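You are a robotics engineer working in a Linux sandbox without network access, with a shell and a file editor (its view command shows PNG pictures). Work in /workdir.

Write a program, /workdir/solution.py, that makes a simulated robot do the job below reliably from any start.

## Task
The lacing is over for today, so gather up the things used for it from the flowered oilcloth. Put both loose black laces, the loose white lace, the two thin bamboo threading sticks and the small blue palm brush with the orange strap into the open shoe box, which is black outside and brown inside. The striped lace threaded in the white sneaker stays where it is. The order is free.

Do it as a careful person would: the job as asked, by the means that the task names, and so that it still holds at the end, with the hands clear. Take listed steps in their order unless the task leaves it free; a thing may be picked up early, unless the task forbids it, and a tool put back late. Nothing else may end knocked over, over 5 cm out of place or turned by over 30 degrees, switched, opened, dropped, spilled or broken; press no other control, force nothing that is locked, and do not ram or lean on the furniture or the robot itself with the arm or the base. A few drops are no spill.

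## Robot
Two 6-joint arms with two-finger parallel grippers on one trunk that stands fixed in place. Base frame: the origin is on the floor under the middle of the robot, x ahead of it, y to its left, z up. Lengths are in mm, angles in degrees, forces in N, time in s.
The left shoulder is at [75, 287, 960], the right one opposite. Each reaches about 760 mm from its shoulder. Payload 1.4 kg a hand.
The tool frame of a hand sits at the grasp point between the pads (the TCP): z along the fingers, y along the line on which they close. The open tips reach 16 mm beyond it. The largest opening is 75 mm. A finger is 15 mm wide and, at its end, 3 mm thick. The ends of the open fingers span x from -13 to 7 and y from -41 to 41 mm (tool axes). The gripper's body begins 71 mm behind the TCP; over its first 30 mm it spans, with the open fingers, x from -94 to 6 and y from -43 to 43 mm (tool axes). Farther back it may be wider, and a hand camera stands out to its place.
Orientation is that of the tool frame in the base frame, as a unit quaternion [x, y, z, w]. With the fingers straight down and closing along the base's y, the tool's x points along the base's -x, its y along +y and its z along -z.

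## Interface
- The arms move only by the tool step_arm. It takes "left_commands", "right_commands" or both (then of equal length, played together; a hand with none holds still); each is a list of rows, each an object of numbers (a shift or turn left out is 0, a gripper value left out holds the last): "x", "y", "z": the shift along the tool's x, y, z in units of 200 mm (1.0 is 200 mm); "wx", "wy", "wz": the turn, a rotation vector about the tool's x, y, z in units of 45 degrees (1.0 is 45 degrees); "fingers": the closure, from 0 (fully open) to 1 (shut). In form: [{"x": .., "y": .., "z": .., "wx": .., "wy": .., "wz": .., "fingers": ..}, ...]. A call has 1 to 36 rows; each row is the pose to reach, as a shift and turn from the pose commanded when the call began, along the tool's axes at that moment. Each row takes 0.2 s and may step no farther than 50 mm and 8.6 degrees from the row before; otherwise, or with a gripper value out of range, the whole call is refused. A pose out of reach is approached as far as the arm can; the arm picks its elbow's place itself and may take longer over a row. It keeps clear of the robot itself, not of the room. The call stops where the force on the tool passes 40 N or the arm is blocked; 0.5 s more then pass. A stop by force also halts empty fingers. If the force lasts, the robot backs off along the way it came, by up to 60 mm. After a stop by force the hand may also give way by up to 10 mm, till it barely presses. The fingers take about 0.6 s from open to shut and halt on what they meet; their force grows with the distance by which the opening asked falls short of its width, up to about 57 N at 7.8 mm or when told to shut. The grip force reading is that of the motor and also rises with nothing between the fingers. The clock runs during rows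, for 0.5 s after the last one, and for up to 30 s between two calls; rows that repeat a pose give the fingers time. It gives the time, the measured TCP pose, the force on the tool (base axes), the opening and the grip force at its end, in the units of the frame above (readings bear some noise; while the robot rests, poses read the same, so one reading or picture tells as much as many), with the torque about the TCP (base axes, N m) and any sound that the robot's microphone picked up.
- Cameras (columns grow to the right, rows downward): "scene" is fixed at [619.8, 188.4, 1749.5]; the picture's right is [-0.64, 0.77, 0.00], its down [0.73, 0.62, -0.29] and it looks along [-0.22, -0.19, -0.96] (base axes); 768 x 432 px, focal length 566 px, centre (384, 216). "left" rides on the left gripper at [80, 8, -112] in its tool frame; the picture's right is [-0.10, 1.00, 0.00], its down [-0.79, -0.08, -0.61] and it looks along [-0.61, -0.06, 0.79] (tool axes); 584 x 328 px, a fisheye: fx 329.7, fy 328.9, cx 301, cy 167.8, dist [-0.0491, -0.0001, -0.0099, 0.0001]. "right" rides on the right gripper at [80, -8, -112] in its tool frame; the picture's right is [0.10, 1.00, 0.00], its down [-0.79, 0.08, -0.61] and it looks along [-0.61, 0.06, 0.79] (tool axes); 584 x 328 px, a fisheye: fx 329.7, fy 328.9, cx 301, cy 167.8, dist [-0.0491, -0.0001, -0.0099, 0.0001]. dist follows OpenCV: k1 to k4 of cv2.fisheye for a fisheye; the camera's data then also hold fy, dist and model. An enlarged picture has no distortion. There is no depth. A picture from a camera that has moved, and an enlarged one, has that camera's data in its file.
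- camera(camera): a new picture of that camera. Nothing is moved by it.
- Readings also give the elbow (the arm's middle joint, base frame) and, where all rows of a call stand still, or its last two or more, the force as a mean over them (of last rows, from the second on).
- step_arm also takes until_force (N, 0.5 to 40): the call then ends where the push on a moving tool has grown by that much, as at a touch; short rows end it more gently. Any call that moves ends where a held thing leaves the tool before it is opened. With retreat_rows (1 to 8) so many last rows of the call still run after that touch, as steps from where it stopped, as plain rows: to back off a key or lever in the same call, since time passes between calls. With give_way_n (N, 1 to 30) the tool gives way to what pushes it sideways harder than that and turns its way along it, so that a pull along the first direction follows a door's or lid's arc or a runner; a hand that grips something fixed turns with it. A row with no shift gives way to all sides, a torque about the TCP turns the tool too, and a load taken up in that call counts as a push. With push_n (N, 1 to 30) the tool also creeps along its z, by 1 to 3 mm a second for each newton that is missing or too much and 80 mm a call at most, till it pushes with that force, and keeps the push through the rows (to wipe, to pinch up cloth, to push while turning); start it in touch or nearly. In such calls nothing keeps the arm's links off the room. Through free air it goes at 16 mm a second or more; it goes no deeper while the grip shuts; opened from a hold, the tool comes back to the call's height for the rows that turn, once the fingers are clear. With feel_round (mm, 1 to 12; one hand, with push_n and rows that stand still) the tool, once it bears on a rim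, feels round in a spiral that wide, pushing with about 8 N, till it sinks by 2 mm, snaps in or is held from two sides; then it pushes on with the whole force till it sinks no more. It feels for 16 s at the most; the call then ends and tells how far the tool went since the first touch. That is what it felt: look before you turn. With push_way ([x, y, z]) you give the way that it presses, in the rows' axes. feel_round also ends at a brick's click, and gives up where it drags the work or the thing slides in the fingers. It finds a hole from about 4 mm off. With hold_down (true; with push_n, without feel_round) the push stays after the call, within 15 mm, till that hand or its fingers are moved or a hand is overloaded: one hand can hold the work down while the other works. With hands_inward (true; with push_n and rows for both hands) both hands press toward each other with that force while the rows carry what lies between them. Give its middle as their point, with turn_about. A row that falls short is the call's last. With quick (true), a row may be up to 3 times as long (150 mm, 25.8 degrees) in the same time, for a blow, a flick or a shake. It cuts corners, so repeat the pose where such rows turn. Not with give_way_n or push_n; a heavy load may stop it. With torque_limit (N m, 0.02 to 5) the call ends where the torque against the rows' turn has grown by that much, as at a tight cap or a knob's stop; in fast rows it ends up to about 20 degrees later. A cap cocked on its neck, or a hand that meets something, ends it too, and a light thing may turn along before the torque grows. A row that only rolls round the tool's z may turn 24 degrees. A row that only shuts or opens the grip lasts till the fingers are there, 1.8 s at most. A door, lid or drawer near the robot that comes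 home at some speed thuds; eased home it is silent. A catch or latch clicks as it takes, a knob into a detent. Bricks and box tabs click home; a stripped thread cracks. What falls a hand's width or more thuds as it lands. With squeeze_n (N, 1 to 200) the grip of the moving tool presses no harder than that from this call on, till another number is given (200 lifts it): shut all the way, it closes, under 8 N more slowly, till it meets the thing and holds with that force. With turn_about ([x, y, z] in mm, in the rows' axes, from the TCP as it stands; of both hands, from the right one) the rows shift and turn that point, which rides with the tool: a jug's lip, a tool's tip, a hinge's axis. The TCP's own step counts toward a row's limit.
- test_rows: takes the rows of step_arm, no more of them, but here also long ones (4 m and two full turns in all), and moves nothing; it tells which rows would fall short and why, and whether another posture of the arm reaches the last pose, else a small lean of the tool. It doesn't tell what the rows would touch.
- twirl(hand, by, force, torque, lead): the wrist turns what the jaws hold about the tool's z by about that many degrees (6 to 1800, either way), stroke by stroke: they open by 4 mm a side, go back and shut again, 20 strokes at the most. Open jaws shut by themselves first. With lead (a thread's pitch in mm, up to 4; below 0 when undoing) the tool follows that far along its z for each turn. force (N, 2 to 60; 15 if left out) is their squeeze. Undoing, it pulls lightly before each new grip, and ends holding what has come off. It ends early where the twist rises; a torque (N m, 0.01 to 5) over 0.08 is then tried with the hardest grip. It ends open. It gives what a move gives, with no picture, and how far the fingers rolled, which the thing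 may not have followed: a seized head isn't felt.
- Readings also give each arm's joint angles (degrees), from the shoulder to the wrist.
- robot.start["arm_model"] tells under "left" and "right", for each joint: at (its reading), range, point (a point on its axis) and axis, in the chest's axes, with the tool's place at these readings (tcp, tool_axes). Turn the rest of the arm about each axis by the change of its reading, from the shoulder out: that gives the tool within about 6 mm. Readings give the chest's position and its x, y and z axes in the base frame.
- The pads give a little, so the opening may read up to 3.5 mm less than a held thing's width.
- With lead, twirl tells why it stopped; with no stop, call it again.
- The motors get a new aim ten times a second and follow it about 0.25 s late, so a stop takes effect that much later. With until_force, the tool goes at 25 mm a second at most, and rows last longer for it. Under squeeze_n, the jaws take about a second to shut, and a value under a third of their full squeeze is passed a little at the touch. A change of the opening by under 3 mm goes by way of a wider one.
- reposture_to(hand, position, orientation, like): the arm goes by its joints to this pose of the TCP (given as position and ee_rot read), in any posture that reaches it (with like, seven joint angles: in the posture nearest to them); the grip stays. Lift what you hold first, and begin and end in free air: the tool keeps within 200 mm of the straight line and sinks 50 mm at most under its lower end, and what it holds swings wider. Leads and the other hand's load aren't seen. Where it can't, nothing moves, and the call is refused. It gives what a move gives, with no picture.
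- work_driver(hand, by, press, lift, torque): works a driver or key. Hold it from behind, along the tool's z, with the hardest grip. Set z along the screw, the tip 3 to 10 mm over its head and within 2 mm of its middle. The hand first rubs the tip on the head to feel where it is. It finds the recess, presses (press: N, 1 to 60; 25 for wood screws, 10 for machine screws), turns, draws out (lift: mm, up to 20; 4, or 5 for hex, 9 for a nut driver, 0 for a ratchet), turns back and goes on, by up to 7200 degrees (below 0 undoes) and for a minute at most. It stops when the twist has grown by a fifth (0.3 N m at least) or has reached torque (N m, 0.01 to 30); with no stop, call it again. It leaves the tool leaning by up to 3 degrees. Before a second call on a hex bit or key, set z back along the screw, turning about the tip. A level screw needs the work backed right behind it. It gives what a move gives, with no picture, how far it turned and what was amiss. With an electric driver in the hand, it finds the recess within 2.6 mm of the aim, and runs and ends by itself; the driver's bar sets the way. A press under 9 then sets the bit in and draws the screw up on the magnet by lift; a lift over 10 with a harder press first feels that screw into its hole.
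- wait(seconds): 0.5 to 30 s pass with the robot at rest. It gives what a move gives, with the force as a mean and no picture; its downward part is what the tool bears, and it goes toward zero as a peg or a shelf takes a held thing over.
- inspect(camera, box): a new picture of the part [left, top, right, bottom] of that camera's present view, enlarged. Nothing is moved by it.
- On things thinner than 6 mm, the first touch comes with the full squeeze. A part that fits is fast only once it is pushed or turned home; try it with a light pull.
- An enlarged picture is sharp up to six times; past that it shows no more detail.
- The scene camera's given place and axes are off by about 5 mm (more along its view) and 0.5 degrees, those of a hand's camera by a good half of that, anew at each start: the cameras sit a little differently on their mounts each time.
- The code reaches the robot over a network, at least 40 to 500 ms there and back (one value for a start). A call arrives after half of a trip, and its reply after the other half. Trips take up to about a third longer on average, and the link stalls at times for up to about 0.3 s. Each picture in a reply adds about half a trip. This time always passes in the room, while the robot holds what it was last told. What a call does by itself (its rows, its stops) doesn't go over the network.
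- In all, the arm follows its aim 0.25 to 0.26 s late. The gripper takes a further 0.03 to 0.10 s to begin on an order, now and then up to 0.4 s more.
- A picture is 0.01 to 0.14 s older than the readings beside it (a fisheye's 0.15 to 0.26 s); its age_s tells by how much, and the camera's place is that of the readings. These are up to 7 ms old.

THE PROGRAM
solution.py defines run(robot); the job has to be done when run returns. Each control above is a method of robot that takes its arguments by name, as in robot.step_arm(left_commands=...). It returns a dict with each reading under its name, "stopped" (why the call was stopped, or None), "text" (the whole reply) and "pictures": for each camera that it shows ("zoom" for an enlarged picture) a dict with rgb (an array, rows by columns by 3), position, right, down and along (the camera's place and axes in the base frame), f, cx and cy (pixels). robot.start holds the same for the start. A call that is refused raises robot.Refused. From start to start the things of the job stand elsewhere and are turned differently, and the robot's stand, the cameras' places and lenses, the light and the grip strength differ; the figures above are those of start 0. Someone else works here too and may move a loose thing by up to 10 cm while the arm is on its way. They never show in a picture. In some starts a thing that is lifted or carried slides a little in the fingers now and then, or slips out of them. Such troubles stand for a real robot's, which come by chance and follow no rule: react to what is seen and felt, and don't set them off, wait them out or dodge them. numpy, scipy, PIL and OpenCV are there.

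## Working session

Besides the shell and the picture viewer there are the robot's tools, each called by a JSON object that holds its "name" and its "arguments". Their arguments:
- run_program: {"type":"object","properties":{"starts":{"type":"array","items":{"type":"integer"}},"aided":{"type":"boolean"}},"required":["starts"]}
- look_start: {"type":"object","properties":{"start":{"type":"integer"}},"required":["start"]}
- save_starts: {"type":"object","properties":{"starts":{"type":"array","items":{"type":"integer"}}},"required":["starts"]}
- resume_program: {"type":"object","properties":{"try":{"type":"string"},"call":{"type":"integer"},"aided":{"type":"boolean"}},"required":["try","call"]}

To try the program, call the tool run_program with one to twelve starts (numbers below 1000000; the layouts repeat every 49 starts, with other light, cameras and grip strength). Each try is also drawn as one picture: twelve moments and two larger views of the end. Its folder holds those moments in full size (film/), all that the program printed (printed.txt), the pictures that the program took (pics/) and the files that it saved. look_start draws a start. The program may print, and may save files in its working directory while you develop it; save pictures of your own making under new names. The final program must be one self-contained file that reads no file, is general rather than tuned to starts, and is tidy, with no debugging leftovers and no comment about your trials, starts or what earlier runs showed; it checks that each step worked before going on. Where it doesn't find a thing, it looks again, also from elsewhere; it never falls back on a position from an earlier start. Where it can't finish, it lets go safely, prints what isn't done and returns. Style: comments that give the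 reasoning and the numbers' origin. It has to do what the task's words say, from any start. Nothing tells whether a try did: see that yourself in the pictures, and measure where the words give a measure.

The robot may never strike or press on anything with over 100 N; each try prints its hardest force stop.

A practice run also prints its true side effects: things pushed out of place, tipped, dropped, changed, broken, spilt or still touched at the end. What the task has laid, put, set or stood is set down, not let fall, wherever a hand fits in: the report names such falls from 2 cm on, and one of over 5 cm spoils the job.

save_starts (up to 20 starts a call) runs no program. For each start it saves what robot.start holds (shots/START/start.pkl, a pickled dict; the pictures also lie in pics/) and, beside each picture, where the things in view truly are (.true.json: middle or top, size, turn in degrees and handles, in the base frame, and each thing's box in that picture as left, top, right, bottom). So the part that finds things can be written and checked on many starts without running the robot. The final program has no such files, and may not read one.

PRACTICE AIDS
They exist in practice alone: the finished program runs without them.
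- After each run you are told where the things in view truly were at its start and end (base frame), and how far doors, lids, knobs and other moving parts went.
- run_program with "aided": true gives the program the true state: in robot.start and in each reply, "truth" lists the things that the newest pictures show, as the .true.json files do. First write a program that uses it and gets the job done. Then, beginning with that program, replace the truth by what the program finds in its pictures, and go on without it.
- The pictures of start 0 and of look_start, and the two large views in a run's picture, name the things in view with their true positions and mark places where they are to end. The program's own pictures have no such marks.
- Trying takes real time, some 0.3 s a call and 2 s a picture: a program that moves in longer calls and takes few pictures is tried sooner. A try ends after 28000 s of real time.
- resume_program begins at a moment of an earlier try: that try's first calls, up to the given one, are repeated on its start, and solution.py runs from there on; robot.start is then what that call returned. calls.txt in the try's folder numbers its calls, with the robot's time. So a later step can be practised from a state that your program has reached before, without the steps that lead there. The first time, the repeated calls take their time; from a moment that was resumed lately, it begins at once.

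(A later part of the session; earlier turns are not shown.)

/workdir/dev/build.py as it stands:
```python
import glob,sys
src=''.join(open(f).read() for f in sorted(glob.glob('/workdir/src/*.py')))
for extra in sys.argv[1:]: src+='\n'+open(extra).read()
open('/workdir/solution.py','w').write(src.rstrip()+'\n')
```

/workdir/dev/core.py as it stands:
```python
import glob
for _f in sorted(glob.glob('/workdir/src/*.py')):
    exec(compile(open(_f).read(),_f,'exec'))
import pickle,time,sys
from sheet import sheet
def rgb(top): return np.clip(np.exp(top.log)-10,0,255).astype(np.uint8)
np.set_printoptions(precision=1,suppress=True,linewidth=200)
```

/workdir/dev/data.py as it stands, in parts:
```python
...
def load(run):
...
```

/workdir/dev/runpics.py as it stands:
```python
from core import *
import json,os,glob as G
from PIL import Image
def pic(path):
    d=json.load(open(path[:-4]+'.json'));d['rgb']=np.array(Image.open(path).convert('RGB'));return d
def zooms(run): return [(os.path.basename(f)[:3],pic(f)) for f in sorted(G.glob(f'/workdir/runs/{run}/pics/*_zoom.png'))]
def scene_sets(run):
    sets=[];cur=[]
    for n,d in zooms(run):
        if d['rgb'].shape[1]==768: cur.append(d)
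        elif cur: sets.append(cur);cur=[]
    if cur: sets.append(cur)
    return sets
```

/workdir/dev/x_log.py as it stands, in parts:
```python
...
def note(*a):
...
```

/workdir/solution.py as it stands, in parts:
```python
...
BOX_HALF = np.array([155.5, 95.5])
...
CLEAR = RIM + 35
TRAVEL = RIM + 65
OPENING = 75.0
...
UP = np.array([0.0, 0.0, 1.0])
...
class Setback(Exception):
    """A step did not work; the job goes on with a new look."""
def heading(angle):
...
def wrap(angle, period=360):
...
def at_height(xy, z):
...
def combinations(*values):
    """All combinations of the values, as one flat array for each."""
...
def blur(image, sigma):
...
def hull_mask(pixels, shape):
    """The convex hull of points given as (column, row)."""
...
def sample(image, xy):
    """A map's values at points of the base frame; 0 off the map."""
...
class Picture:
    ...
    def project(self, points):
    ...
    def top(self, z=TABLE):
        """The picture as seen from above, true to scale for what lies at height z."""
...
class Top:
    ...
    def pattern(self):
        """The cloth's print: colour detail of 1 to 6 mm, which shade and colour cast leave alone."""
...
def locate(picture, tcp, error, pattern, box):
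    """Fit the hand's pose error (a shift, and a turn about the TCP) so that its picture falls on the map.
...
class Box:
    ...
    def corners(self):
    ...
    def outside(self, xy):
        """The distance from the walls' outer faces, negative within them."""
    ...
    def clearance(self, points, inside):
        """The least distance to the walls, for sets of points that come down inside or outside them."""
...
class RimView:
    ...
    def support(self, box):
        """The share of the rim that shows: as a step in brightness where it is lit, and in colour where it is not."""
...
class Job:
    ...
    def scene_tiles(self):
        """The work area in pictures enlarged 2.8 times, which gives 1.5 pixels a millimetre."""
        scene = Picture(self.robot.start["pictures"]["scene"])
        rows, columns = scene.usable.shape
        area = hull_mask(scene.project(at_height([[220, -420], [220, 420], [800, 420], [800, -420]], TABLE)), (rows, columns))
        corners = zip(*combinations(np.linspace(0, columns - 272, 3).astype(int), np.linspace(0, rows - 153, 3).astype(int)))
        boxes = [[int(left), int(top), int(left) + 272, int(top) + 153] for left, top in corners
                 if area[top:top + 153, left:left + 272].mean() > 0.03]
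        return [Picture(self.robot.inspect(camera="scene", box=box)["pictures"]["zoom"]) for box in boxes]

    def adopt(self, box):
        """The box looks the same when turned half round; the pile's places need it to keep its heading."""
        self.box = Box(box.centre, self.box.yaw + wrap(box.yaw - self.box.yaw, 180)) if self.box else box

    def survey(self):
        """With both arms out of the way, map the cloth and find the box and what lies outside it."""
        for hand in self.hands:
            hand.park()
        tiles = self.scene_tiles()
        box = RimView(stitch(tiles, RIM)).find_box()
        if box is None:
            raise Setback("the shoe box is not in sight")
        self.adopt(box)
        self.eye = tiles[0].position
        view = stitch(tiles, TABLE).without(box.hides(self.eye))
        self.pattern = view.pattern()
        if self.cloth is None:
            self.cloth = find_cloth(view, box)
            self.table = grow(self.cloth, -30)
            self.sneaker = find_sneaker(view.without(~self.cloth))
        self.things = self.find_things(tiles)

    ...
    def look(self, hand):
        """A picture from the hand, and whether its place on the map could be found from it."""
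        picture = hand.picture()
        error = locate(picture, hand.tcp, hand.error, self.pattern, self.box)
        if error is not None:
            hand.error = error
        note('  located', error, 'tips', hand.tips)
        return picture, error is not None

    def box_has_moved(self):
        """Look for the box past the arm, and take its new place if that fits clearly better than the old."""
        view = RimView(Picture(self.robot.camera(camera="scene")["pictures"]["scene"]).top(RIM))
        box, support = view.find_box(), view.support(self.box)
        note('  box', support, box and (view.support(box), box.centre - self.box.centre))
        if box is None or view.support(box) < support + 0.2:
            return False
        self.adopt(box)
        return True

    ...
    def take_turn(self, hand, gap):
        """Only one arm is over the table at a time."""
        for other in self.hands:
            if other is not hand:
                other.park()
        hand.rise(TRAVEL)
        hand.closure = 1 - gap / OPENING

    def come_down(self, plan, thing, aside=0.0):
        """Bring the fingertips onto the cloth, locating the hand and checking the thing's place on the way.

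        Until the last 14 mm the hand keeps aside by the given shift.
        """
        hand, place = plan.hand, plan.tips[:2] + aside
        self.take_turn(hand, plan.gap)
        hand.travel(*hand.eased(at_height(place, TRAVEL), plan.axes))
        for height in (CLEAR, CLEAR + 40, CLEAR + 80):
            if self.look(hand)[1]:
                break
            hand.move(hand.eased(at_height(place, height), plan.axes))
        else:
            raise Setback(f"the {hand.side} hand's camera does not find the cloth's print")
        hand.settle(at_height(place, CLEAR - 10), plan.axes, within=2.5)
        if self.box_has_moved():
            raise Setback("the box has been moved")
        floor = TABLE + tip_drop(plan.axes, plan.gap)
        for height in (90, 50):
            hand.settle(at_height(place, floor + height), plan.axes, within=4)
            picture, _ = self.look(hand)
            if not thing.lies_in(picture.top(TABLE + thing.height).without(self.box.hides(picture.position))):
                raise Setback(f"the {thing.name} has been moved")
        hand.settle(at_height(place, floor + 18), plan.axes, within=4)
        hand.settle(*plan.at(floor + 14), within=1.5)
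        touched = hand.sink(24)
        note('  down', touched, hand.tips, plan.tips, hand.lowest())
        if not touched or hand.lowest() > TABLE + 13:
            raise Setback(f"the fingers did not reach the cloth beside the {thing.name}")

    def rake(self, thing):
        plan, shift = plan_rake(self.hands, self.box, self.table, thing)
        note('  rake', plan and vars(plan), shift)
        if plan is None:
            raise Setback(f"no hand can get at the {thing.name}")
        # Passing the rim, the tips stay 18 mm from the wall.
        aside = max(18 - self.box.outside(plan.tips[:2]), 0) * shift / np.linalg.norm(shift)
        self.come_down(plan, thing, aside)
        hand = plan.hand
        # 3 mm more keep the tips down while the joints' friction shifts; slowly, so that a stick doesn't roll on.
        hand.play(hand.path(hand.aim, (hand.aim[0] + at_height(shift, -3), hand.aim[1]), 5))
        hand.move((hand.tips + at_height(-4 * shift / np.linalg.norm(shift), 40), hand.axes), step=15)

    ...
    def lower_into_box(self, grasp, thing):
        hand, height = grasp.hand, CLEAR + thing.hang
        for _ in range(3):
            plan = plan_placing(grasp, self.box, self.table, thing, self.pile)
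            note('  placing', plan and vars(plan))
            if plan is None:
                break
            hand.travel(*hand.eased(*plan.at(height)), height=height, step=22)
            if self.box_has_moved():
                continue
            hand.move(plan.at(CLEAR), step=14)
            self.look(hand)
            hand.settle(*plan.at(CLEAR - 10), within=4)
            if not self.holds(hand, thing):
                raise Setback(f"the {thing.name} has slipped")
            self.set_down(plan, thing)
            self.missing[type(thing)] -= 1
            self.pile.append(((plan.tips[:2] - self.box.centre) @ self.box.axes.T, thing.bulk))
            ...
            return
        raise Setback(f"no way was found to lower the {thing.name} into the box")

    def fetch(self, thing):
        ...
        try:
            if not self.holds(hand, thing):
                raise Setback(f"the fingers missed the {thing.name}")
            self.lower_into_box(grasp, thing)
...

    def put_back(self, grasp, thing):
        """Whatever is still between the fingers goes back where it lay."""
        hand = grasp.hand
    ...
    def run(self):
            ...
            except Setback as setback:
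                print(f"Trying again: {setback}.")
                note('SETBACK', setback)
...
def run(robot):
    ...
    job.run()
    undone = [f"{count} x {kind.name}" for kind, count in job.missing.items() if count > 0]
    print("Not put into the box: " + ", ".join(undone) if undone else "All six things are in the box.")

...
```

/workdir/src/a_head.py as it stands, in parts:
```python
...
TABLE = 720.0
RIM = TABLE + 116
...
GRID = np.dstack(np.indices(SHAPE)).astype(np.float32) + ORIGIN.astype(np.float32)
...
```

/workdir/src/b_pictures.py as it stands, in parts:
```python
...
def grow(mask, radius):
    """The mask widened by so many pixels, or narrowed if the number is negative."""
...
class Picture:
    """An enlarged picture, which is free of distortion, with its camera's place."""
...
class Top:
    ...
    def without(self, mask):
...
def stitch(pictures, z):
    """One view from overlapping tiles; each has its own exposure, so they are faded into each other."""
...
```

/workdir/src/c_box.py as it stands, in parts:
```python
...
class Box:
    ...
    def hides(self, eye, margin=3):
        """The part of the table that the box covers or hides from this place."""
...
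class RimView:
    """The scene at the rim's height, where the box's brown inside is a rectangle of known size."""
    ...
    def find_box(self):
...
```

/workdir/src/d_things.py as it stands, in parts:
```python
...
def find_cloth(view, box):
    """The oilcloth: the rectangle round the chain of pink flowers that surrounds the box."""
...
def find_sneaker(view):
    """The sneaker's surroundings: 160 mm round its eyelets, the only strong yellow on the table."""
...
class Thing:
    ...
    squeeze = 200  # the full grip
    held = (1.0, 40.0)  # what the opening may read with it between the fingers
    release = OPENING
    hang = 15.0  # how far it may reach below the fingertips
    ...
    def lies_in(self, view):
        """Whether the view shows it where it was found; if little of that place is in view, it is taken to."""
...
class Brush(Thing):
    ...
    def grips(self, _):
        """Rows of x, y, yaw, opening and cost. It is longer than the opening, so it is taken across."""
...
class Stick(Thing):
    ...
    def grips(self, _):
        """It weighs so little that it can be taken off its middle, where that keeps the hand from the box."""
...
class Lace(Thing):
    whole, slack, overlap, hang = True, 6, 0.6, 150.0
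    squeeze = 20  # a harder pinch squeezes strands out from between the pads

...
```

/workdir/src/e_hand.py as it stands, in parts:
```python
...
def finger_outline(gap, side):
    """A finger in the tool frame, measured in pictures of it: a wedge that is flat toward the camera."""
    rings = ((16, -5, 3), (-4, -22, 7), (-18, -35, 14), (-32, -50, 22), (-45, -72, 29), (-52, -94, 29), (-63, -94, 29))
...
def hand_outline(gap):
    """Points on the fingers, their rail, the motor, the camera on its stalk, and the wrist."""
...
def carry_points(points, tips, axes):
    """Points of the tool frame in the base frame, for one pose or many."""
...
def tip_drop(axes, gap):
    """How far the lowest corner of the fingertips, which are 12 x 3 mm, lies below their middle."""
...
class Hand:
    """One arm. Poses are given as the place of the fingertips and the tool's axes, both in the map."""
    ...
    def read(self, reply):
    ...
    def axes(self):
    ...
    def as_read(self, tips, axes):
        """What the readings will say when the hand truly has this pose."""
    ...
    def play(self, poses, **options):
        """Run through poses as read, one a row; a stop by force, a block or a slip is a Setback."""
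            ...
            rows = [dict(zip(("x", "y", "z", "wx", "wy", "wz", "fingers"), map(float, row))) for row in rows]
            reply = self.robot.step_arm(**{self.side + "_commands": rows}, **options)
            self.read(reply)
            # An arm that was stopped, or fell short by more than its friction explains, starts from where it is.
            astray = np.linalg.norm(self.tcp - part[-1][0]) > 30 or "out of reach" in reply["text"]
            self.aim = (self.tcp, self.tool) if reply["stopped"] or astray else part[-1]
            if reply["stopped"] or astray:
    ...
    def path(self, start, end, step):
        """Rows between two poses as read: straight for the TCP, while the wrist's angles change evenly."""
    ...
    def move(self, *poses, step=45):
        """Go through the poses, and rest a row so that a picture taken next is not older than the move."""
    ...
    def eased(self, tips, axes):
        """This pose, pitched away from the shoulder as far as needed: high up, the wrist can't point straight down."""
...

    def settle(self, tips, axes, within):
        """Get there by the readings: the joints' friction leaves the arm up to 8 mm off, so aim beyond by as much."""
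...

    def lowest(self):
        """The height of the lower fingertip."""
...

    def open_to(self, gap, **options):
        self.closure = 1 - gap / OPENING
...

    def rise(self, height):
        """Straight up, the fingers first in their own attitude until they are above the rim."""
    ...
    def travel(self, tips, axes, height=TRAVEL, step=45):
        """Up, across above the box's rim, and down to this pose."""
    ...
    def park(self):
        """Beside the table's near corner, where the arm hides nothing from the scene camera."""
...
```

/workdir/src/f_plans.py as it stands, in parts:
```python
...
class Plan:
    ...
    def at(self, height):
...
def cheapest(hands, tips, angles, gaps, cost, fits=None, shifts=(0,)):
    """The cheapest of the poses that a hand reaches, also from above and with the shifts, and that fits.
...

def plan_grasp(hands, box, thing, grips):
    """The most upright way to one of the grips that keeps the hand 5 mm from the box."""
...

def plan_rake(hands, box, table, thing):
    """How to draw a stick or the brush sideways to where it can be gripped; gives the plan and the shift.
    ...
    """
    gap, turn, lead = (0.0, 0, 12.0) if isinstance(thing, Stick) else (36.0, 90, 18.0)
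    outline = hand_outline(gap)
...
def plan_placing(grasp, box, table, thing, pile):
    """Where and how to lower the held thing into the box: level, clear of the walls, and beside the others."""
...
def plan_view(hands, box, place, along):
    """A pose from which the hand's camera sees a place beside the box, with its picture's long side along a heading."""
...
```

```bash
cd /workdir && grep -n -B14 -A8 'down True \[441.3' runs/012_start13/trace.txt | cut -c1-150; python3 - <<'E'
import json,glob,numpy as np
f=sorted(glob.glob('/workdir/shots/0/**/*scene*.true.json',recursive=True))[0]
d=json.load(open(f));print(type(d));
for t in (d if isinstance(d,list) else d.get('things',d)): print(t)
E
cat dev/layout.py | head -20
```

```text
224-# 186 inspect {camera=left box=(110 0 490 190)}
225-  located [-3.6  2.8 -1.6 -0.6  0.7  0.7] tips [439.3 229.3 769.5]
226-# 187 t=311.8 l 3 d [-1.5 -0.5 31.5] -> (447.7 225.6 757.1) F (-1 -0.8 3.5) gap 75 0.1 
227-# 188 t=312.9 l 1 d [ 2.4 -0.7  5.5] -> (444.3 225.7 750.2) F (0 0.3 1.9) gap 75 0.1 
228-# 189 t=313.9 l 1 d [-0.9  0.2 -1.4] -> (441.8 225.9 748.9) F (-8.2 1.9 1.8) gap 75 0 
229-# 190 t=314.9 l 1 d [-3.4  0.7 -2.7] -> (445.6 226 749.6) F (5 -1.8 -0.1) gap 75 0 
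230-# 191 t=315.9 l 1 d [ 0.2 -0.5 -2. ] -> (445.3 225.7 749.8) F (4.6 -1 -1.9) gap 75 0.1 
231-# 192 t=316.9 l 1 d [ 0.  -0.1 -1.8] -> (444.9 225.8 750.1) F (3.4 -1 -1.7) gap 75 0.1 
232-# 193 t=318.0 l 1 d [-0.4 -0.1 -1.5] -> (444.2 225.7 749.9) F (0.1 -0.5 -0.7) gap 75 0 
233-# 194 t=319.0 l 1 d [-1.   0.2 -1.7] -> (444.1 225.4 750.2) F (3.9 -1.7 -1.3) gap 75 0 
234-# 195 t=320.1 l 1 d [ 0.  -0.   2.5] -> (444.5 226.1 749.8) F (3.9 -1 -1.9) gap 75 0 
235-# 196 t=321.1 l 1 d [ 0.1 -0.4  2.5] -> (444.8 225.1 749.5) F (2 0.2 -0.7) gap 75 0.1 
236-# 197 t=322.1 l 1 d [0.4 0.  2.5] -> (445.2 225.3 748.6) F (2.4 -0.5 0.1) gap 75 0.2 
237-# 198 t=323.2 l 1 d [ 0.6 -0.1  2.5] -> (445.8 224.9 748.5) F (0 -1.2 0.9) gap 75 0 
238:  down True [441.3 227.9 730.9] [440.7 228.7 720. ] 730.86
239-# 199 t=328.8 l 1 d [0. 0. 0.] -> (444.7 225.3 746.1) F (-0.4 0.3 0.6) gap 0 42.6 {squeeze_n=20}
240-# 200 t=330.0 l 2 d [0. 0. 0.] -> (444.7 225.3 746.1) F (-0.5 -0.4 0.4) gap 0 41.9 
241-# 201 t=331.5 l 1 d [0. 0. 0.] -> (444.7 225 746.1) F (0.7 0.1 -0.3) gap 75 0.1 {squeeze_n=200}
242-SETBACK the fingers missed the black lace
243-# 202 t=335.6 l 16 d [  -2.1    1.9 -172.6] -> (442.4 226.7 909.7) F (-5.7 1.4 -3.1) gap 75 0.1 
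244-# 203 t=339.6 l 16 d [ 295.8  126.4 -101.9] -> (192.9 427 1014.6) F (1.2 -0.5 -1.4) gap 75 0.1 
245-# 204 inspect {camera=scene box=(0 0 272 153)}
246-# 205 inspect {camera=scene box=(0 139 272 292)}
<class 'dict'>
{'name': 'black lace', 'centre': [420.0, 271.0, 725.0], 'corners': [[369.0, 252.0, 724.0], [477.0, 218.0, 722.0], [501.0, 251.0, 722.0], [391.0, 336.0, 727.0]], 'top_z': 735.0, 'box': [446, 303, 534, 362]}
{'name': 'shoe box', 'centre': [465.0, 10.0, 778.0], 'size': [311.0, 191.0, 116.0], 'yaw': 180.0, 'tilt': 0, 'foot_top_z': [720.0, 836.0], 'box': [255, 145, 462, 359]}
{'name': 'black lace', 'centre': [545.0, 275.0, 725.0], 'corners': [[502.0, 212.0, 722.0], [518.0, 182.0, 724.0], [616.0, 335.0, 722.0], [563.0, 347.0, 724.0]], 'top_z': 731.0, 'box': [415, 341, 481, 432]}
{'name': 'bamboo lacing stick', 'centre': [514.0, -224.0, 722.0], 'size': [170.0, 4.0, 4.0], 'yaw': 94.0, 'tilt': 0, 'foot_top_z': [720.0, 724.0], 'box': [219, 178, 288, 227]}
{'name': 'short bamboo stick', 'centre': [419.0, 143.0, 722.0], 'size': [115.0, 4.0, 4.0], 'yaw': 23.0, 'tilt': 0, 'foot_top_z': [720.0, 724.0], 'box': [427, 256, 444, 316]}
{'name': 'white lace', 'centre': [419.0, -253.0, 727.0], 'corners': [[369.0, -254.0, 722.0], [470.0, -300.0, 722.0], [454.0, -244.0, 722.0], [387.0, -217.0, 722.0]], 'top_z': 745.0, 'box': [241, 140, 302, 175]}
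{'name': 'blue palm brush', 'centre': [603.0, -239.0, 735.0], 'size': [82.0, 50.0, 29.0], 'yaw': 65.0, 'tilt': 0, 'foot_top_z': [720.0, 749.0], 'box': [196, 208, 232, 253]}
import json,pickle,numpy as np,cv2,sys
def truth(i):
    T={}
    for c in ['scene','left','right']:
        for t in json.load(open(f'/workdir/shots/{i}/pics/000_{c}.true.json'))['things']:
            T[(t['name'],tuple(t['centre']))]=t
    return list(T.values())
def rect(t):
    a=np.radians(t['yaw']);u=np.array([np.cos(a),np.sin(a)]);v=np.array([-u[1],u[0]]);c=np.array(t['centre'][:2]);s=t['size']
    return np.array([c+sx*u*s[0]/2+sy*v*s[1]/2 for sx,sy in[(1,1),(1,-1),(-1,-1),(-1,1)]])
if __name__=='__main__':
  ims=[]
  for i in range(40):
    im=np.full((300,400,3),255,np.uint8)
    P=lambda p:(int((400-p[1])/2*16),int((780-p[0])/2*16))
    T=truth(i)
    box=[t for t in T if t['name']=='shoe box'][0]; B=rect(box).astype(np.float32)
    s=f'{i:2d} size {box["size"]}'
    for t in T:
        pts=rect(t) if 'size' in t else np.array(t['corners'])[:,:2]
```

```bash
cd /workdir/dev && cat data.py | head -40; cat > t9.py <<'E'
from runpics import *
ims=[]
for run in ['012_start0','012_start1','012_start13','012_start19']:
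    s=scene_sets(run)[0];tiles=[Picture(d) for d in s[:8]]
    box=RimView(stitch(tiles,RIM)).find_box()
    view=stitch(tiles,TABLE).without(box.hides(tiles[0].position))
    cloth=find_cloth(view,box);sn=find_sneaker(view.without(~cloth))
    im=rgb(stitch(tiles,TABLE)).copy()
    for m,c in((cloth,(0,255,0)),(sn,(255,0,0))): im[m&~grow(m,-2)]=c
    ims.append(cv2.resize(im[::-1,::-1],None,fx=.66,fy=.66,interpolation=cv2.INTER_AREA));print(run,tiles[0].position,GRID[sn].mean(0) if sn.any() else None)
Image.fromarray(np.vstack([np.hstack(ims[:2]),np.hstack(ims[2:])])).save('../v/a.png')
E
python3 t9.py
```

```text
from core import *
import os,json
from layout import truth
def get(run):
    f=f'/workdir/v/cache_{run}.pkl'
    if os.path.exists(f): return pickle.load(open(f,'rb'))
    D=pickle.load(open(f'/workdir/runs/{run}/log.pkl','rb'))
    pics=[Picture(t) for t in D['tiles']];box=find_box(stitch(pics,RIM));top=stitch(pics,TABLE);pat=top.without(box.hides(top.eye)).pattern()
    H=[];err={'left':np.zeros(6),'right':np.zeros(6)}
    for side,tcp,tool,gap,z in D['hand']+D['tips']:
        p=Picture(z)
        for part in (finger_outline(gap, -1), finger_outline(gap, 1), block((-94, -70, -75), (7, 70, -55))):
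            p.usable &= ~grow(hull_mask(p.project(tcp + part @ tool.T), p.usable.shape), 12)
        t=time.time();e=locate(p,tcp,err[side],pat,box);print(run,side,tcp,e,round(time.time()-t,1))
        if e is not None: err[side]=e
        H.append((side,z,p.position,p.axes,p.usable))
    out=(D,box.centre,box.yaw,H);pickle.dump(out,open(f,'wb'));return out
def load(run):
    D,c,y,H=get(run);box=Box(c,y);pics=[Picture(t) for t in D['tiles']];HP=[]
    for side,z,pos,ax,us in H:
        p=Picture(z);p.position,p.axes,p.usable=pos,ax,us;HP.append(p)
    T=truth(int(run.split('start')[1]));off=c-[t for t in T if t['name']=='shoe box'][0]['centre'][:2]
    return pics,box,HP,T,off
RUNS=[f'008_start{i}' for i in (1,4,7,9,10,13,23,24)]
if __name__=='__main__':
    ims=[]
    for run in RUNS:
        pics,box,HP,T,off=load(run);top=stitch(pics,TABLE)
        ims.append(rgb(top)[50:600,50:910])
        v=np.zeros(SHAPE+(3,),np.uint8)
        for p in HP[:4][::-1]:
            t=p.top().without(box.hides(p.position));v[t.seen]=rgb(t)[t.seen]
        ims.append(v[50:600,50:910])
    sheet(ims[:8],2,'/workdir/v/a.png',w=760);sheet(ims[8:],2,'/workdir/v/b.png',w=760)
012_start0 [ 619.8  188.4 1749.5] [753.   -7.8]
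012_start1 [ 760.3 -221.2 2034.1] [709.3 -35.3]
012_start13 [ 112.8   24.1 1795.1] [705.1 -44.4]
012_start19 [ 570.7  165.7 1702.4] [682.7 -14.6]
```

View /workdir/v/a.png

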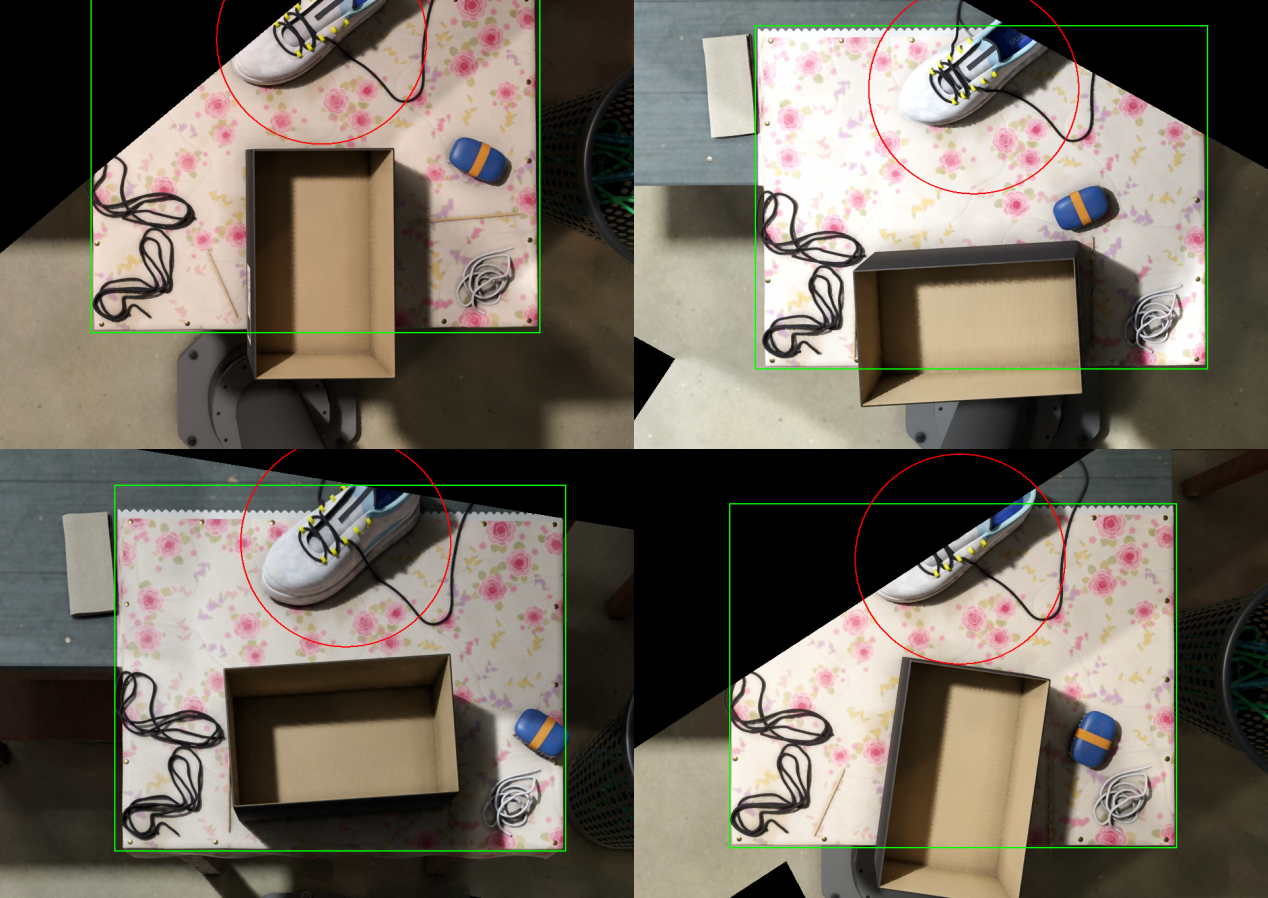

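```bash
cd /workdir && python3 - <<'E'
import re
p='src/e_hand.py';s=open(p).read()
old=s[s.index("    def settle(self"):s.index("    def lowest(self")]
new='''    def nudge(self, shift):
        self.play(self.path(self.aim, (self.aim[0] + shift, self.aim[1]), 5))

    def settle(self, tips, axes, within):
        """Get there by the readings: the joints' friction leaves the arm up to 8 mm off, so aim beyond by as much.

        The height may stay 5 mm off, as turning back upward only winds up the friction.
        """
        tcp, tool = self.as_read(tips, axes)
        for _ in range(7):
            shift, turn = tcp - self.tcp, tool @ self.tool.T
            shift[2] *= abs(shift[2]) > 5
            if np.linalg.norm(shift) < within and Rotation.from_matrix(turn).magnitude() < np.radians(1.5):
                return
            self.play(self.path(self.aim, (self.aim[0] + shift, turn @ self.aim[1]), 20))
            if np.linalg.norm(self.aim[0] - self.tcp) > 24:
                raise Setback(f"something is in the {self.side} hand's way")

    def sink(self, tips, ground):
        """Go down to this place of the fingertips; True if the hand met something first.

        The force reading is too noisy for a light touch, so the sign is that the arm stops following. It
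        gives by about 1 mm a newton, so two steps that it doesn't follow press with about 5 N. That will do
        up to the height where the ground is expected; above it, the hand presses for four steps.
        """
        heights = [self.tcp[2]]
        while self.tips[2] > tips[2]:
            self.play([(self.aim[0] + at_height(0.5 * (tips - self.tips)[:2], -2.5), self.aim[1])])
            heights.append(self.tcp[2])
            steps = 2 if self.lowest() < ground else 4
            # Until the arm has got going, up to eight steps may only take up the friction.
            going = heights[0] - heights[-1] > 3 or len(heights) > 8
            if going and len(heights) > steps and heights[-1 - steps] - heights[-1] < 0.75 * steps:
                return True
        return False

    def ease_off(self):
        """Lift until the fingers are just free: pressed on the box's floor, they would drag it as they open."""
        start = self.tcp[2]
        for _ in range(8):
            if self.tcp[2] < start + 1.5:
                self.nudge(3 * UP)

'''
s=s.replace(old,new)
old=s[s.index("    def open_to(self"):s.index("    def rise(self")]
new='''    def open_to(self, gap, squeeze=200):
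        """The first row lasts until the fingers are there, and two more let the grip come to rest."""
        self.closure = 1 - gap / OPENING
        self.play([self.aim] * 3, squeeze_n=squeeze)

    def holds(self):
        """Shut on nothing, the opening reads 0; on a stick, the thinnest thing here, it reads over 2."""
        return self.closure == 1 and self.gap > 0.8

'''
s=s.replace(old,new)
s=s.replace('''            reply = self.robot.step_arm(**{self.side + "_commands": rows}, **options)
''','''            try:
                reply = self.robot.step_arm(**{self.side + "_commands": rows}, **options)
            except self.robot.Refused as refusal:
                raise Setback(f"the {self.side} arm refused a move: {refusal}") from None
''')
open(p,'w').write(s)

p='src/d_things.py';s=open(p).read()
s=s.replace('''    held = (1.0, 40.0)  # what the opening may read with it between the fingers
''','''    held = (0.8, 40.0)  # what the opening may read with it between the fingers
''')
open(p,'w').write(s)

p='src/f_plans.py';s=open(p).read()
old=s[s.index("def plan_grasp"):s.index("def plan_rake")]
new='''def plan_grasp(hands, box, thing, grips, failed=()):
    """The most upright way to one of the grips that keeps the hand 5 mm from the box, unlike those that failed."""
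    # After a miss, the hand leans no more than 7.5 degrees.
    most = min(thing.most_lean, 7.5) if failed else thing.most_lean
    row, flip, pitch, lean = combinations(np.arange(len(grips)), [0, 180], np.arange(-35, 41, 5),
                                          np.arange(-most, most + 1, 2.5))
    tips, yaw = at_height(grips[row, :2], TABLE), grips[row, 2] + flip
    outlines = np.array([hand_outline(gap) for gap in grips[:, 3]])

    def fits(part, axes):
        return box.clearance(carry_points(outlines[row[part]], tips[part], axes), inside=False) > 5

    cost = grips[row, 4] + 0.7 * np.abs(pitch) + 3 * np.abs(lean)
    for plan in failed:
        cost += 25 * (np.linalg.norm(tips - plan.tips, axis=1) < 10) * (np.abs(wrap(yaw - plan.yaw)) < 20)
    return cheapest(hands, tips, np.c_[yaw, pitch, lean], grips[row, 3], cost, fits)


'''
s=s.replace(old,new)
open(p,'w').write(s)
E
cat > src/g_job.py <<'E'

# ---------------------------------------------------------------- the job

class Job:
    # The white lace goes first, as it may lie where a finger comes down for the brush. The sticks go last,
    # when there is room to draw them away from the box.
    KINDS = {WhiteLace: (1, find_white_laces), Brush: (1, find_brushes),
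             BlackLace: (2, find_black_laces), Stick: (2, find_sticks)}

    def __init__(self, robot):
        self.robot = robot
        self.hands = [Hand(robot, side) for side in ("left", "right")]
        self.missing = {kind: count for kind, (count, _) in self.KINDS.items()}
        self.searches = dict.fromkeys(self.KINDS, 0)  # those that found nothing
        self.failed = []  # the kind, the place and the plan of each try that did not work
        self.pile = []  # for each thing set down: its place in the box's own axes, and its bulk
        self.box = self.cloth = self.table = self.sneaker = self.pattern = self.unseen = None
        self.things = []

    # ---- looking

    def scene_tiles(self):
        """The work area in pictures enlarged 2.8 times, which gives 1.5 pixels a millimetre."""
        scene = Picture(self.robot.start["pictures"]["scene"])
        rows, columns = scene.usable.shape
        area = at_height([[220, -420], [220, 420], [800, 420], [800, -420]], TABLE)
        area = hull_mask(scene.project(area), (rows, columns))
        lefts, tops = combinations(np.linspace(0, columns - 272, 3), np.linspace(0, rows - 153, 3))
        boxes = [[left, top, left + 272, top + 153] for left, top in zip(map(int, lefts), map(int, tops))
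                 if area[top:top + 153, left:left + 272].mean() > 0.03]
        return [Picture(self.robot.inspect(camera="scene", box=box)["pictures"]["zoom"]) for box in boxes]

    def adopt(self, box):
        """The box looks the same when turned half round; the pile's places need it to keep its heading."""
        self.box = Box(box.centre, self.box.yaw + wrap(box.yaw - self.box.yaw, 180)) if self.box else box

    def survey(self):
        """With both arms out of the way, map the cloth and find the box and what lies outside it."""
        for hand in self.hands:
            hand.park()
        tiles = self.scene_tiles()
        box = RimView(stitch(tiles, RIM)).find_box()
        if box is None:
            raise Setback("the shoe box is not in sight")
        self.adopt(box)
        note('SURVEY box', self.box.centre, self.box.yaw)
        view = stitch(tiles, TABLE).without(box.hides(tiles[0].position))
        self.pattern = view.pattern()
        if self.cloth is None:
            self.cloth = find_cloth(view, box)
            self.table = grow(self.cloth, -30)
            self.sneaker = find_sneaker(view.without(~self.cloth))
        self.unseen = self.cloth & ~view.seen & (box.outside(GRID) > 0)
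        self.things = self.find_things(tiles)

    def find_things(self, pictures):
        hidden = self.box.hides(pictures[0].position) | ~grow(self.cloth, 40)
        things = []
        for kind, (_, find) in self.KINDS.items():
            # The sneaker's own lace and its white seams look like laces, and its row of eyelets like a stick.
            sneaker = self.sneaker if issubclass(kind, Lace) else grow(self.sneaker, -90)
            view = stitch(pictures, TABLE + kind.height).without(hidden | sneaker)
            # The gaps between the white lace's strands are dark lines too.
            for coil in (thing for thing in things if kind is BlackLace and isinstance(thing, WhiteLace)):
                view = view.without(grow(coil.mask, 10))
            things += [thing for thing in find(view) if sample(self.cloth, thing.middle[None])[0] > 0]
        note('  things', [(t.name, t.middle, len(t.points), bool(t.whole), round(getattr(t,'length',0)), round(float(getattr(t,'score',0)),2)) for t in things])
        return things

    def look(self, hand):
        """A picture from the hand, and whether its place on the map could be found from it."""
        picture = hand.picture()
        error = locate(picture, hand.tcp, hand.error, self.pattern, self.box)
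        if error is not None:
            hand.error = error
        note('  located', error, 'tips', hand.tips)
        return picture, error is not None

    def hover(self, hand, place, axes):
        """Locate the hand above a place, from higher up if it sees too little cloth, and bring it over the rim."""
        for height in (CLEAR, CLEAR + 50, CLEAR + 100):
            hand.move(hand.eased(at_height(place, height), axes), step=14)
            if self.look(hand)[1]:
                break
        else:
            raise Setback(f"the {hand.side} hand's camera does not find the cloth's print")
        hand.settle(at_height(place, CLEAR - 10), axes, within=2.5)

    def box_has_moved(self):
        """Look for the box past the arm, and take its new place if that fits clearly better than the old."""
        view = RimView(Picture(self.robot.camera(camera="scene")["pictures"]["scene"]).top(RIM))
        box = view.find_box()
        note('  box', view.support(self.box), box and (view.support(box), box.centre - self.box.centre))
        # This coarser picture puts the box up to 4 mm from where the survey does.
        if box is None or self.box.outside(box.corners()).max() < 7 or view.support(box) < view.support(self.box) + 0.2:
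            return False
        self.adopt(box)
        return True

    def failures(self, thing):
        """The plans that have failed on this thing since it lies where it does."""
        return [plan for kind, place, plan in self.failed
                if kind is type(thing) and np.linalg.norm(place - thing.middle) < 30]

    def look_closely(self, kind, place, along):
        """The best of that kind which a hand's camera sees round this place."""
        plan = plan_view(self.hands, self.box, place, along)
        note('  view', place, along, plan and vars(plan))
        if plan is None:
            return None
        self.take_turn(plan.hand, OPENING)
        plan.hand.travel(plan.tips, plan.axes)
        picture, located = self.look(plan.hand)
        found = [thing for thing in (self.find_things([picture]) if located else [])
                 if isinstance(thing, kind) and len(self.failures(thing)) < 5]
        return max(found, key=lambda thing: (thing.whole, len(thing.points)), default=None)

    def search(self, kind):
        """Look with the hands where a part of it showed, then wherever the scene camera sees least."""
        along, across = BOX_HALF + 25
        places = [(self.box.place(np.array([x, side * across])), self.box.yaw) for side in (-1, 1) for x in (-80, 80)]
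        places += [(self.box.place(np.array([side * along, 0])), self.box.yaw + 90) for side in (-1, 1)]
        low, high = GRID[self.cloth].min(0), GRID[self.cloth].max(0)
        places += [(low + (high - low) * share, 0) for share in np.c_[tuple(combinations([0.2, 0.6], [0.12, 0.88]))]]
        # What hides behind a wall is the likeliest, so those strips count tenfold.
        unseen = blur(self.unseen * np.where(self.box.outside(GRID) < 50, 1, 0.1), 25)
        places.sort(key=lambda view: -sample(unseen, view[0][None])[0])
        for place, along in [(thing.middle, thing.yaw) for thing in self.things if isinstance(thing, kind)] + places:
            if sample(grow(self.cloth, 15), place[None])[0] < 1 or self.box.outside(place) < 0:
                continue
            best = self.look_closely(kind, place, along)
            if best and not best.whole:
                best = self.look_closely(kind, best.middle, best.yaw) or best
            if best and (best.whole or best.length > 90):
                return best
        self.searches[kind] += 1
        return None

    def next_thing(self):
        """What is to be fetched next; what was tried or sought in vain waits until the rest is in."""
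        for tries, searches in ((2, 1), (5, 2)):
            for kind in self.KINDS:
                seen = [thing for thing in self.things if isinstance(thing, kind) and thing.whole]
                fresh = [thing for thing in seen if len(self.failures(thing)) < tries]
                if fresh:
                    return min(fresh, key=lambda thing: thing.middle[0])
                hidden = self.missing[kind] - (len(seen) if searches == 1 else 0)
                found = hidden > 0 and self.searches[kind] < searches and self.search(kind)
                if found:
                    return found
        return None

    # ---- handling

    def take_turn(self, hand, gap):
        """Only one arm is over the table at a time."""
        for other in self.hands:
            if other is not hand:
                other.park()
        hand.rise(TRAVEL)
        hand.closure = 1 - gap / OPENING

    def come_down(self, plan, thing, aside=0.0):
        """Bring the fingertips onto the cloth, locating the hand and checking the thing's place on the way.

        Until the last 14 mm the hand keeps aside by the given shift.
        """
        hand, place = plan.hand, plan.tips[:2] + aside
        self.take_turn(hand, plan.gap)
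        hand.travel(*hand.eased(at_height(place, TRAVEL), plan.axes))
        self.hover(hand, place, plan.axes)
        if self.box_has_moved():
            raise Setback("the box has been moved")
        floor = TABLE + tip_drop(plan.axes, plan.gap)
        for height in (90, 50):
            hand.settle(at_height(place, floor + height), plan.axes, within=4)
            picture, _ = self.look(hand)
            if not thing.lies_in(picture.top(TABLE + thing.height).without(self.box.hides(picture.position))):
                raise Setback(f"the {thing.name} has been moved")
        hand.settle(at_height(place, floor + 20), plan.axes, within=4)
        hand.settle(*plan.at(floor + 16), within=1.5)
        # The located fingertips meet the cloth within 6 mm of its height in the map.
        touched = hand.sink(plan.at(floor - 10)[0], TABLE + 6)
        note('  down', touched, hand.tips, plan.tips, hand.lowest())
        if not touched or hand.lowest() > TABLE + 13:
            raise Setback(f"the fingers did not reach the cloth beside the {thing.name}")

    def rake(self, plan, shift, thing):
        """Draw a thing that no hand can grip where it lies; the next survey shows how far it came."""
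        hand, way = plan.hand, shift / np.linalg.norm(shift)
        # Passing the rim, the tips stay 18 mm from the wall.
        self.come_down(plan, thing, max(18 - self.box.outside(plan.tips[:2]), 0) * way)
        goal = hand.tcp[:2] + shift
        # The sliding fingers trail by 15 mm, which a second stroke makes up. Aiming lower keeps them down.
        for _ in range(2):
            hand.nudge(at_height(goal - hand.tcp[:2], -2))
        note('  raked', hand.tips)
        hand.move((hand.tips + at_height(-4 * way, 40), hand.axes), step=15)

    def set_down(self, plan, thing):
        """From above its place, lower the held thing until it is borne, let go, and rise."""
        hand = plan.hand
        # 36 mm is above the brush, the tallest thing that may lie there.
        hand.move(plan.at(plan.tips[2] + 42), step=14)
        hand.settle(*plan.at(plan.tips[2] + 36), within=5)
        touched = hand.sink(plan.tips + 2 * UP, TABLE + 45)
        hand.ease_off()
        note('  set', touched, hand.tips, plan.tips, hand.gap)
        hand.open_to(thing.release)
        hand.move((hand.tips + 45 * UP, hand.axes), step=12)
        hand.rise(CLEAR)

    def carry_to_box(self, grasp, thing):
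        """Lift the thing until it hangs above the rim, and bring it over its place; gives the plan for that."""
        hand, height = grasp.hand, CLEAR + thing.hang
        for _ in range(3):
            plan = plan_placing(grasp, self.box, self.table, thing, self.pile)
            note('  placing', plan and vars(plan))
            if plan is None:
                break
            hand.travel(*hand.eased(*plan.at(height)), height=height, step=22)
            self.hover(hand, plan.tips[:2], plan.axes)
            if not self.box_has_moved():
                return plan
        raise Setback(f"no way was found to lower the {thing.name} into the box")

    def put_in(self, grasp, thing):
        hand = grasp.hand
        self.come_down(grasp, thing)
        hand.open_to(0, thing.squeeze)
        if not thing.held[0] < hand.gap < thing.held[1]:
            raise Setback(f"the fingers missed the {thing.name}")
        plan = self.carry_to_box(grasp, thing)
        if not hand.holds():
            raise Setback(f"the {thing.name} has slipped")
        # A springy lace may stay wedged between the open fingers; shutting them shows it.
        for _ in range(3):
            self.set_down(plan, thing)
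            hand.open_to(0, Lace.squeeze)
            if not hand.holds():
                self.missing[type(thing)] = max(self.missing[type(thing)] - 1, 0)
                self.pile.append(((plan.tips[:2] - self.box.centre) @ self.box.axes.T, thing.bulk))
                return
        raise Setback(f"the {thing.name} sticks to the fingers")

    def put_back(self, grasp, thing):
        """Whatever is still between the fingers goes back where it lay."""
        hand = grasp.hand
        try:
            if hand.holds() and hand.tips[2] > TABLE + 25:
                hand.travel(*grasp.at(CLEAR), height=CLEAR + thing.hang, step=22)
                self.set_down(grasp, thing)
        finally:
            if hand.holds():
                hand.open_to(grasp.gap)

    def fetch(self, thing):
        others = np.any([other.mask for other in self.things if other is not thing] + [self.sneaker], 0)
        failed = [plan for plan in self.failures(thing) if plan]
        grasp = plan_grasp(self.hands, self.box, thing, thing.grips(others), failed)
        note('FETCH', thing.name, thing.middle, grasp and vars(grasp))
        # It counts as a failure until it has worked, and so does raking until the thing lies elsewhere.
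        self.failed.append((type(thing), thing.middle, grasp))
        self.missing[type(thing)] = max(self.missing[type(thing)], 1)
        if grasp is None:
            plan, shift = plan_rake(self.hands, self.box, self.table, thing)
            note('  rake', plan and vars(plan), shift)
            if plan is None:
                raise Setback(f"no hand can get at the {thing.name}")
            self.rake(plan, shift, thing)
            return
        try:
            self.put_in(grasp, thing)
        except Setback:
            self.put_back(grasp, thing)
            raise
        self.failed.pop()

    def run(self):
        # Six things, and three times as many rounds for those that are raked, moved or slip.
        for _ in range(24):
            try:
                self.survey()
                thing = self.next_thing()
                if thing is None:
                    break
                self.fetch(thing)
            except Setback as setback:
                print(f"Trying again: {setback}.")
                note('SETBACK', setback)
        for hand in self.hands:
            try:
                hand.park()
            except Setback as setback:
                print(f"Not parked: {setback}.")


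def run(robot):
    job = Job(robot)
    job.run()
    undone = [f"{count} x {kind.name}" for kind, count in job.missing.items() if count > 0]
    print("Not set down in the box: " + ", ".join(undone) if undone else "All six things are in the box.")
E
python3 - <<'E'
p='/workdir/src/d_things.py';s=open(p).read()
s=s.replace("    whole, slack, overlap, hang = True, 6, 0.6, 150.0\n","    whole, yaw, slack, overlap, hang = True, 0.0, 6, 0.6, 150.0\n")
open(p,'w').write(s)
p='/workdir/src/f_plans.py';s=open(p).read()
s=s.replace('''    gap, turn, lead = (0.0, 0, 12.0) if''','''    if isinstance(thing, Lace):
        return None, None
    gap, turn, lead = (0.0, 0, 12.0) if''')
open(p,'w').write(s)
E
cd dev && python3 build.py x_log.py && python3 -c "import ast;ast.parse(open('/workdir/solution.py').read())"; python3 -m pyflakes ../solution.py 2>/dev/null | head
```

```text
(no output)
```

{"name": "run_program", "arguments": {"starts": [0,19,3,23]}}

```text
start 0: the program ran to its end; ended at 911 s after 625 calls; force stops 0; side effects: none; picture: runs/013_start0/film.png
truly, at the start (base frame, mm): black lace middle [420.0, 271.0, 725.0]; shoe box middle [465.0, 10.0, 778.0], turned 180.0 degrees; black lace middle [545.0, 275.0, 725.0]; bamboo lacing stick middle [514.0, -224.0, 722.0], turned 94.0 degrees; short bamboo stick middle [419.0, 143.0, 722.0], turned 23.0 degrees; white lace middle [419.0, -253.0, 727.0]; blue palm brush middle [603.0, -239.0, 735.0], turned 65.0 degrees
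truly, at the end (base frame, mm): black lace middle [481.0, 57.0, 742.0]; shoe box middle [456.0, 12.0, 778.0], turned 180.0 degrees; black lace middle [479.0, 6.0, 735.0]; bamboo lacing stick middle [455.0, 4.0, 738.0], turned 145.0 degrees; short bamboo stick middle [403.0, 145.0, 722.0], turned 20.0 degrees; white lace middle [326.0, 24.0, 738.0]; blue palm brush middle [375.0, 2.0, 741.0], turned 179.0 degrees
Trying again: the left arm stopped: short of its goal.
Trying again: the left arm stopped: short of its goal.
Trying again: the left arm stopped: short of its goal.
Trying again: the left arm stopped: short of its goal.
Trying again: the left arm stopped: short of its goal.
Not set down in the box: 1 x bamboo stick

start 19: the program ran to its end; ended at 671 s after 452 calls; force stops 0; side effects: none; picture: runs/013_start19/film.png
truly, at the start (base frame, mm): black lace middle [320.0, 271.0, 725.0]; shoe box middle [368.0, 4.0, 778.0], turned -8.0 degrees; black lace middle [445.0, 275.0, 725.0]; bamboo lacing stick middle [324.0, -147.0, 722.0], turned 1.0 degrees; short bamboo stick middle [315.0, 188.0, 722.0], turned -25.0 degrees; white lace middle [319.0, -252.0, 727.0]; blue palm brush middle [413.0, -206.0, 734.0], turned 157.0 degrees
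truly, at the end (base frame, mm): black lace middle [419.0, 63.0, 750.0]; shoe box middle [369.0, 6.0, 778.0], turned -8.0 degrees; black lace middle [445.0, 13.0, 738.0]; bamboo lacing stick middle [395.0, -45.0, 726.0], turned -6.0 degrees; short bamboo stick middle [391.0, -50.0, 726.0], turned -7.0 degrees; white lace middle [403.0, 32.0, 730.0]; blue palm brush middle [340.0, 12.0, 742.0], turned 175.0 degrees
Trying again: the left arm stopped: short of its goal.
All six things are in the box.

start 3: the program ran to its end; ended at 1024 s after 570 calls; force stops 0; side effects: bamboo lacing stick was let fall 3 cm into its place; picture: runs/013_start3/film.png
truly, at the start (base frame, mm): black lace middle [420.0, 221.0, 725.0]; shoe box middle [453.0, -42.0, 778.0], turned 88.0 degrees; black lace middle [545.0, 225.0, 725.0]; bamboo lacing stick middle [410.0, -256.0, 722.0], turned 4.0 degrees; short bamboo stick middle [430.0, 125.0, 722.0], turned -180.0 degrees; white lace middle [419.0, -302.0, 727.0]; blue palm brush middle [616.0, -187.0, 735.0], turned -85.0 degrees
truly, at the end (base frame, mm): black lace middle [433.0, -15.0, 730.0]; shoe box middle [453.0, -42.0, 778.0], turned 88.0 degrees; black lace middle [432.0, -6.0, 731.0]; bamboo lacing stick middle [456.0, -20.0, 737.0], turned -167.0 degrees; short bamboo stick middle [433.0, -3.0, 737.0], turned -103.0 degrees; white lace middle [456.0, -81.0, 730.0]; blue palm brush middle [616.0, -187.0, 735.0], turned -85.0 degrees
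Trying again: no hand can get at the blue palm brush.
Trying again: no hand can get at the blue palm brush.
Trying again: no hand can get at the blue palm brush.
Trying again: no hand can get at the blue palm brush.
Trying again: no hand can get at the blue palm brush.
Trying again: the right arm stopped: short of its goal.
Trying again: the right arm stopped: short of its goal.
Trying again: the right arm stopped: short of its goal.
Trying again: the right arm stopped: short of its goal.
Trying again: the right arm stopped: short of its goal.
Trying again: the right arm stopped: short of its goal.
Trying again: the right arm stopped: short of its goal.
Trying again: the right arm stopped: short of its goal.
Trying again: the right arm stopped: short of its goal.
Trying again: the right arm stopped: short of its goal.
Trying again: the right arm stopped: short of its goal.
Trying again: the right arm stopped: short of its goal.
Trying again: the right arm stopped: short of its goal.
Not set down in the box: 1 x blue palm brush

start 23: the program ran to its end; ended at 613 s after 433 calls; force stops 0; side effects: blue palm brush was let fall 3 cm into its place; picture: runs/013_start23/film.png
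truly, at the start (base frame, mm): black lace middle [420.0, 271.0, 725.0]; shoe box middle [532.0, -4.0, 778.0], turned 89.0 degrees; black lace middle [545.0, 275.0, 725.0]; bamboo lacing stick middle [469.0, -182.0, 722.0], turned -2.0 degrees; short bamboo stick middle [388.0, 108.0, 722.0], turned 76.0 degrees; white lace middle [419.0, -253.0, 727.0]; blue palm brush middle [557.0, -246.0, 734.0], turned 165.0 degrees
truly, at the end (base frame, mm): black lace middle [561.0, 110.0, 746.0]; shoe box middle [530.0, -3.0, 778.0], turned 90.0 degrees; black lace middle [509.0, 28.0, 736.0]; bamboo lacing stick middle [529.0, 28.0, 734.0], turned -70.0 degrees; short bamboo stick middle [566.0, 85.0, 735.0], turned 42.0 degrees; white lace middle [483.0, -14.0, 730.0]; blue palm brush middle [517.0, -39.0, 743.0], turned 105.0 degrees
All six things are in the box.
```

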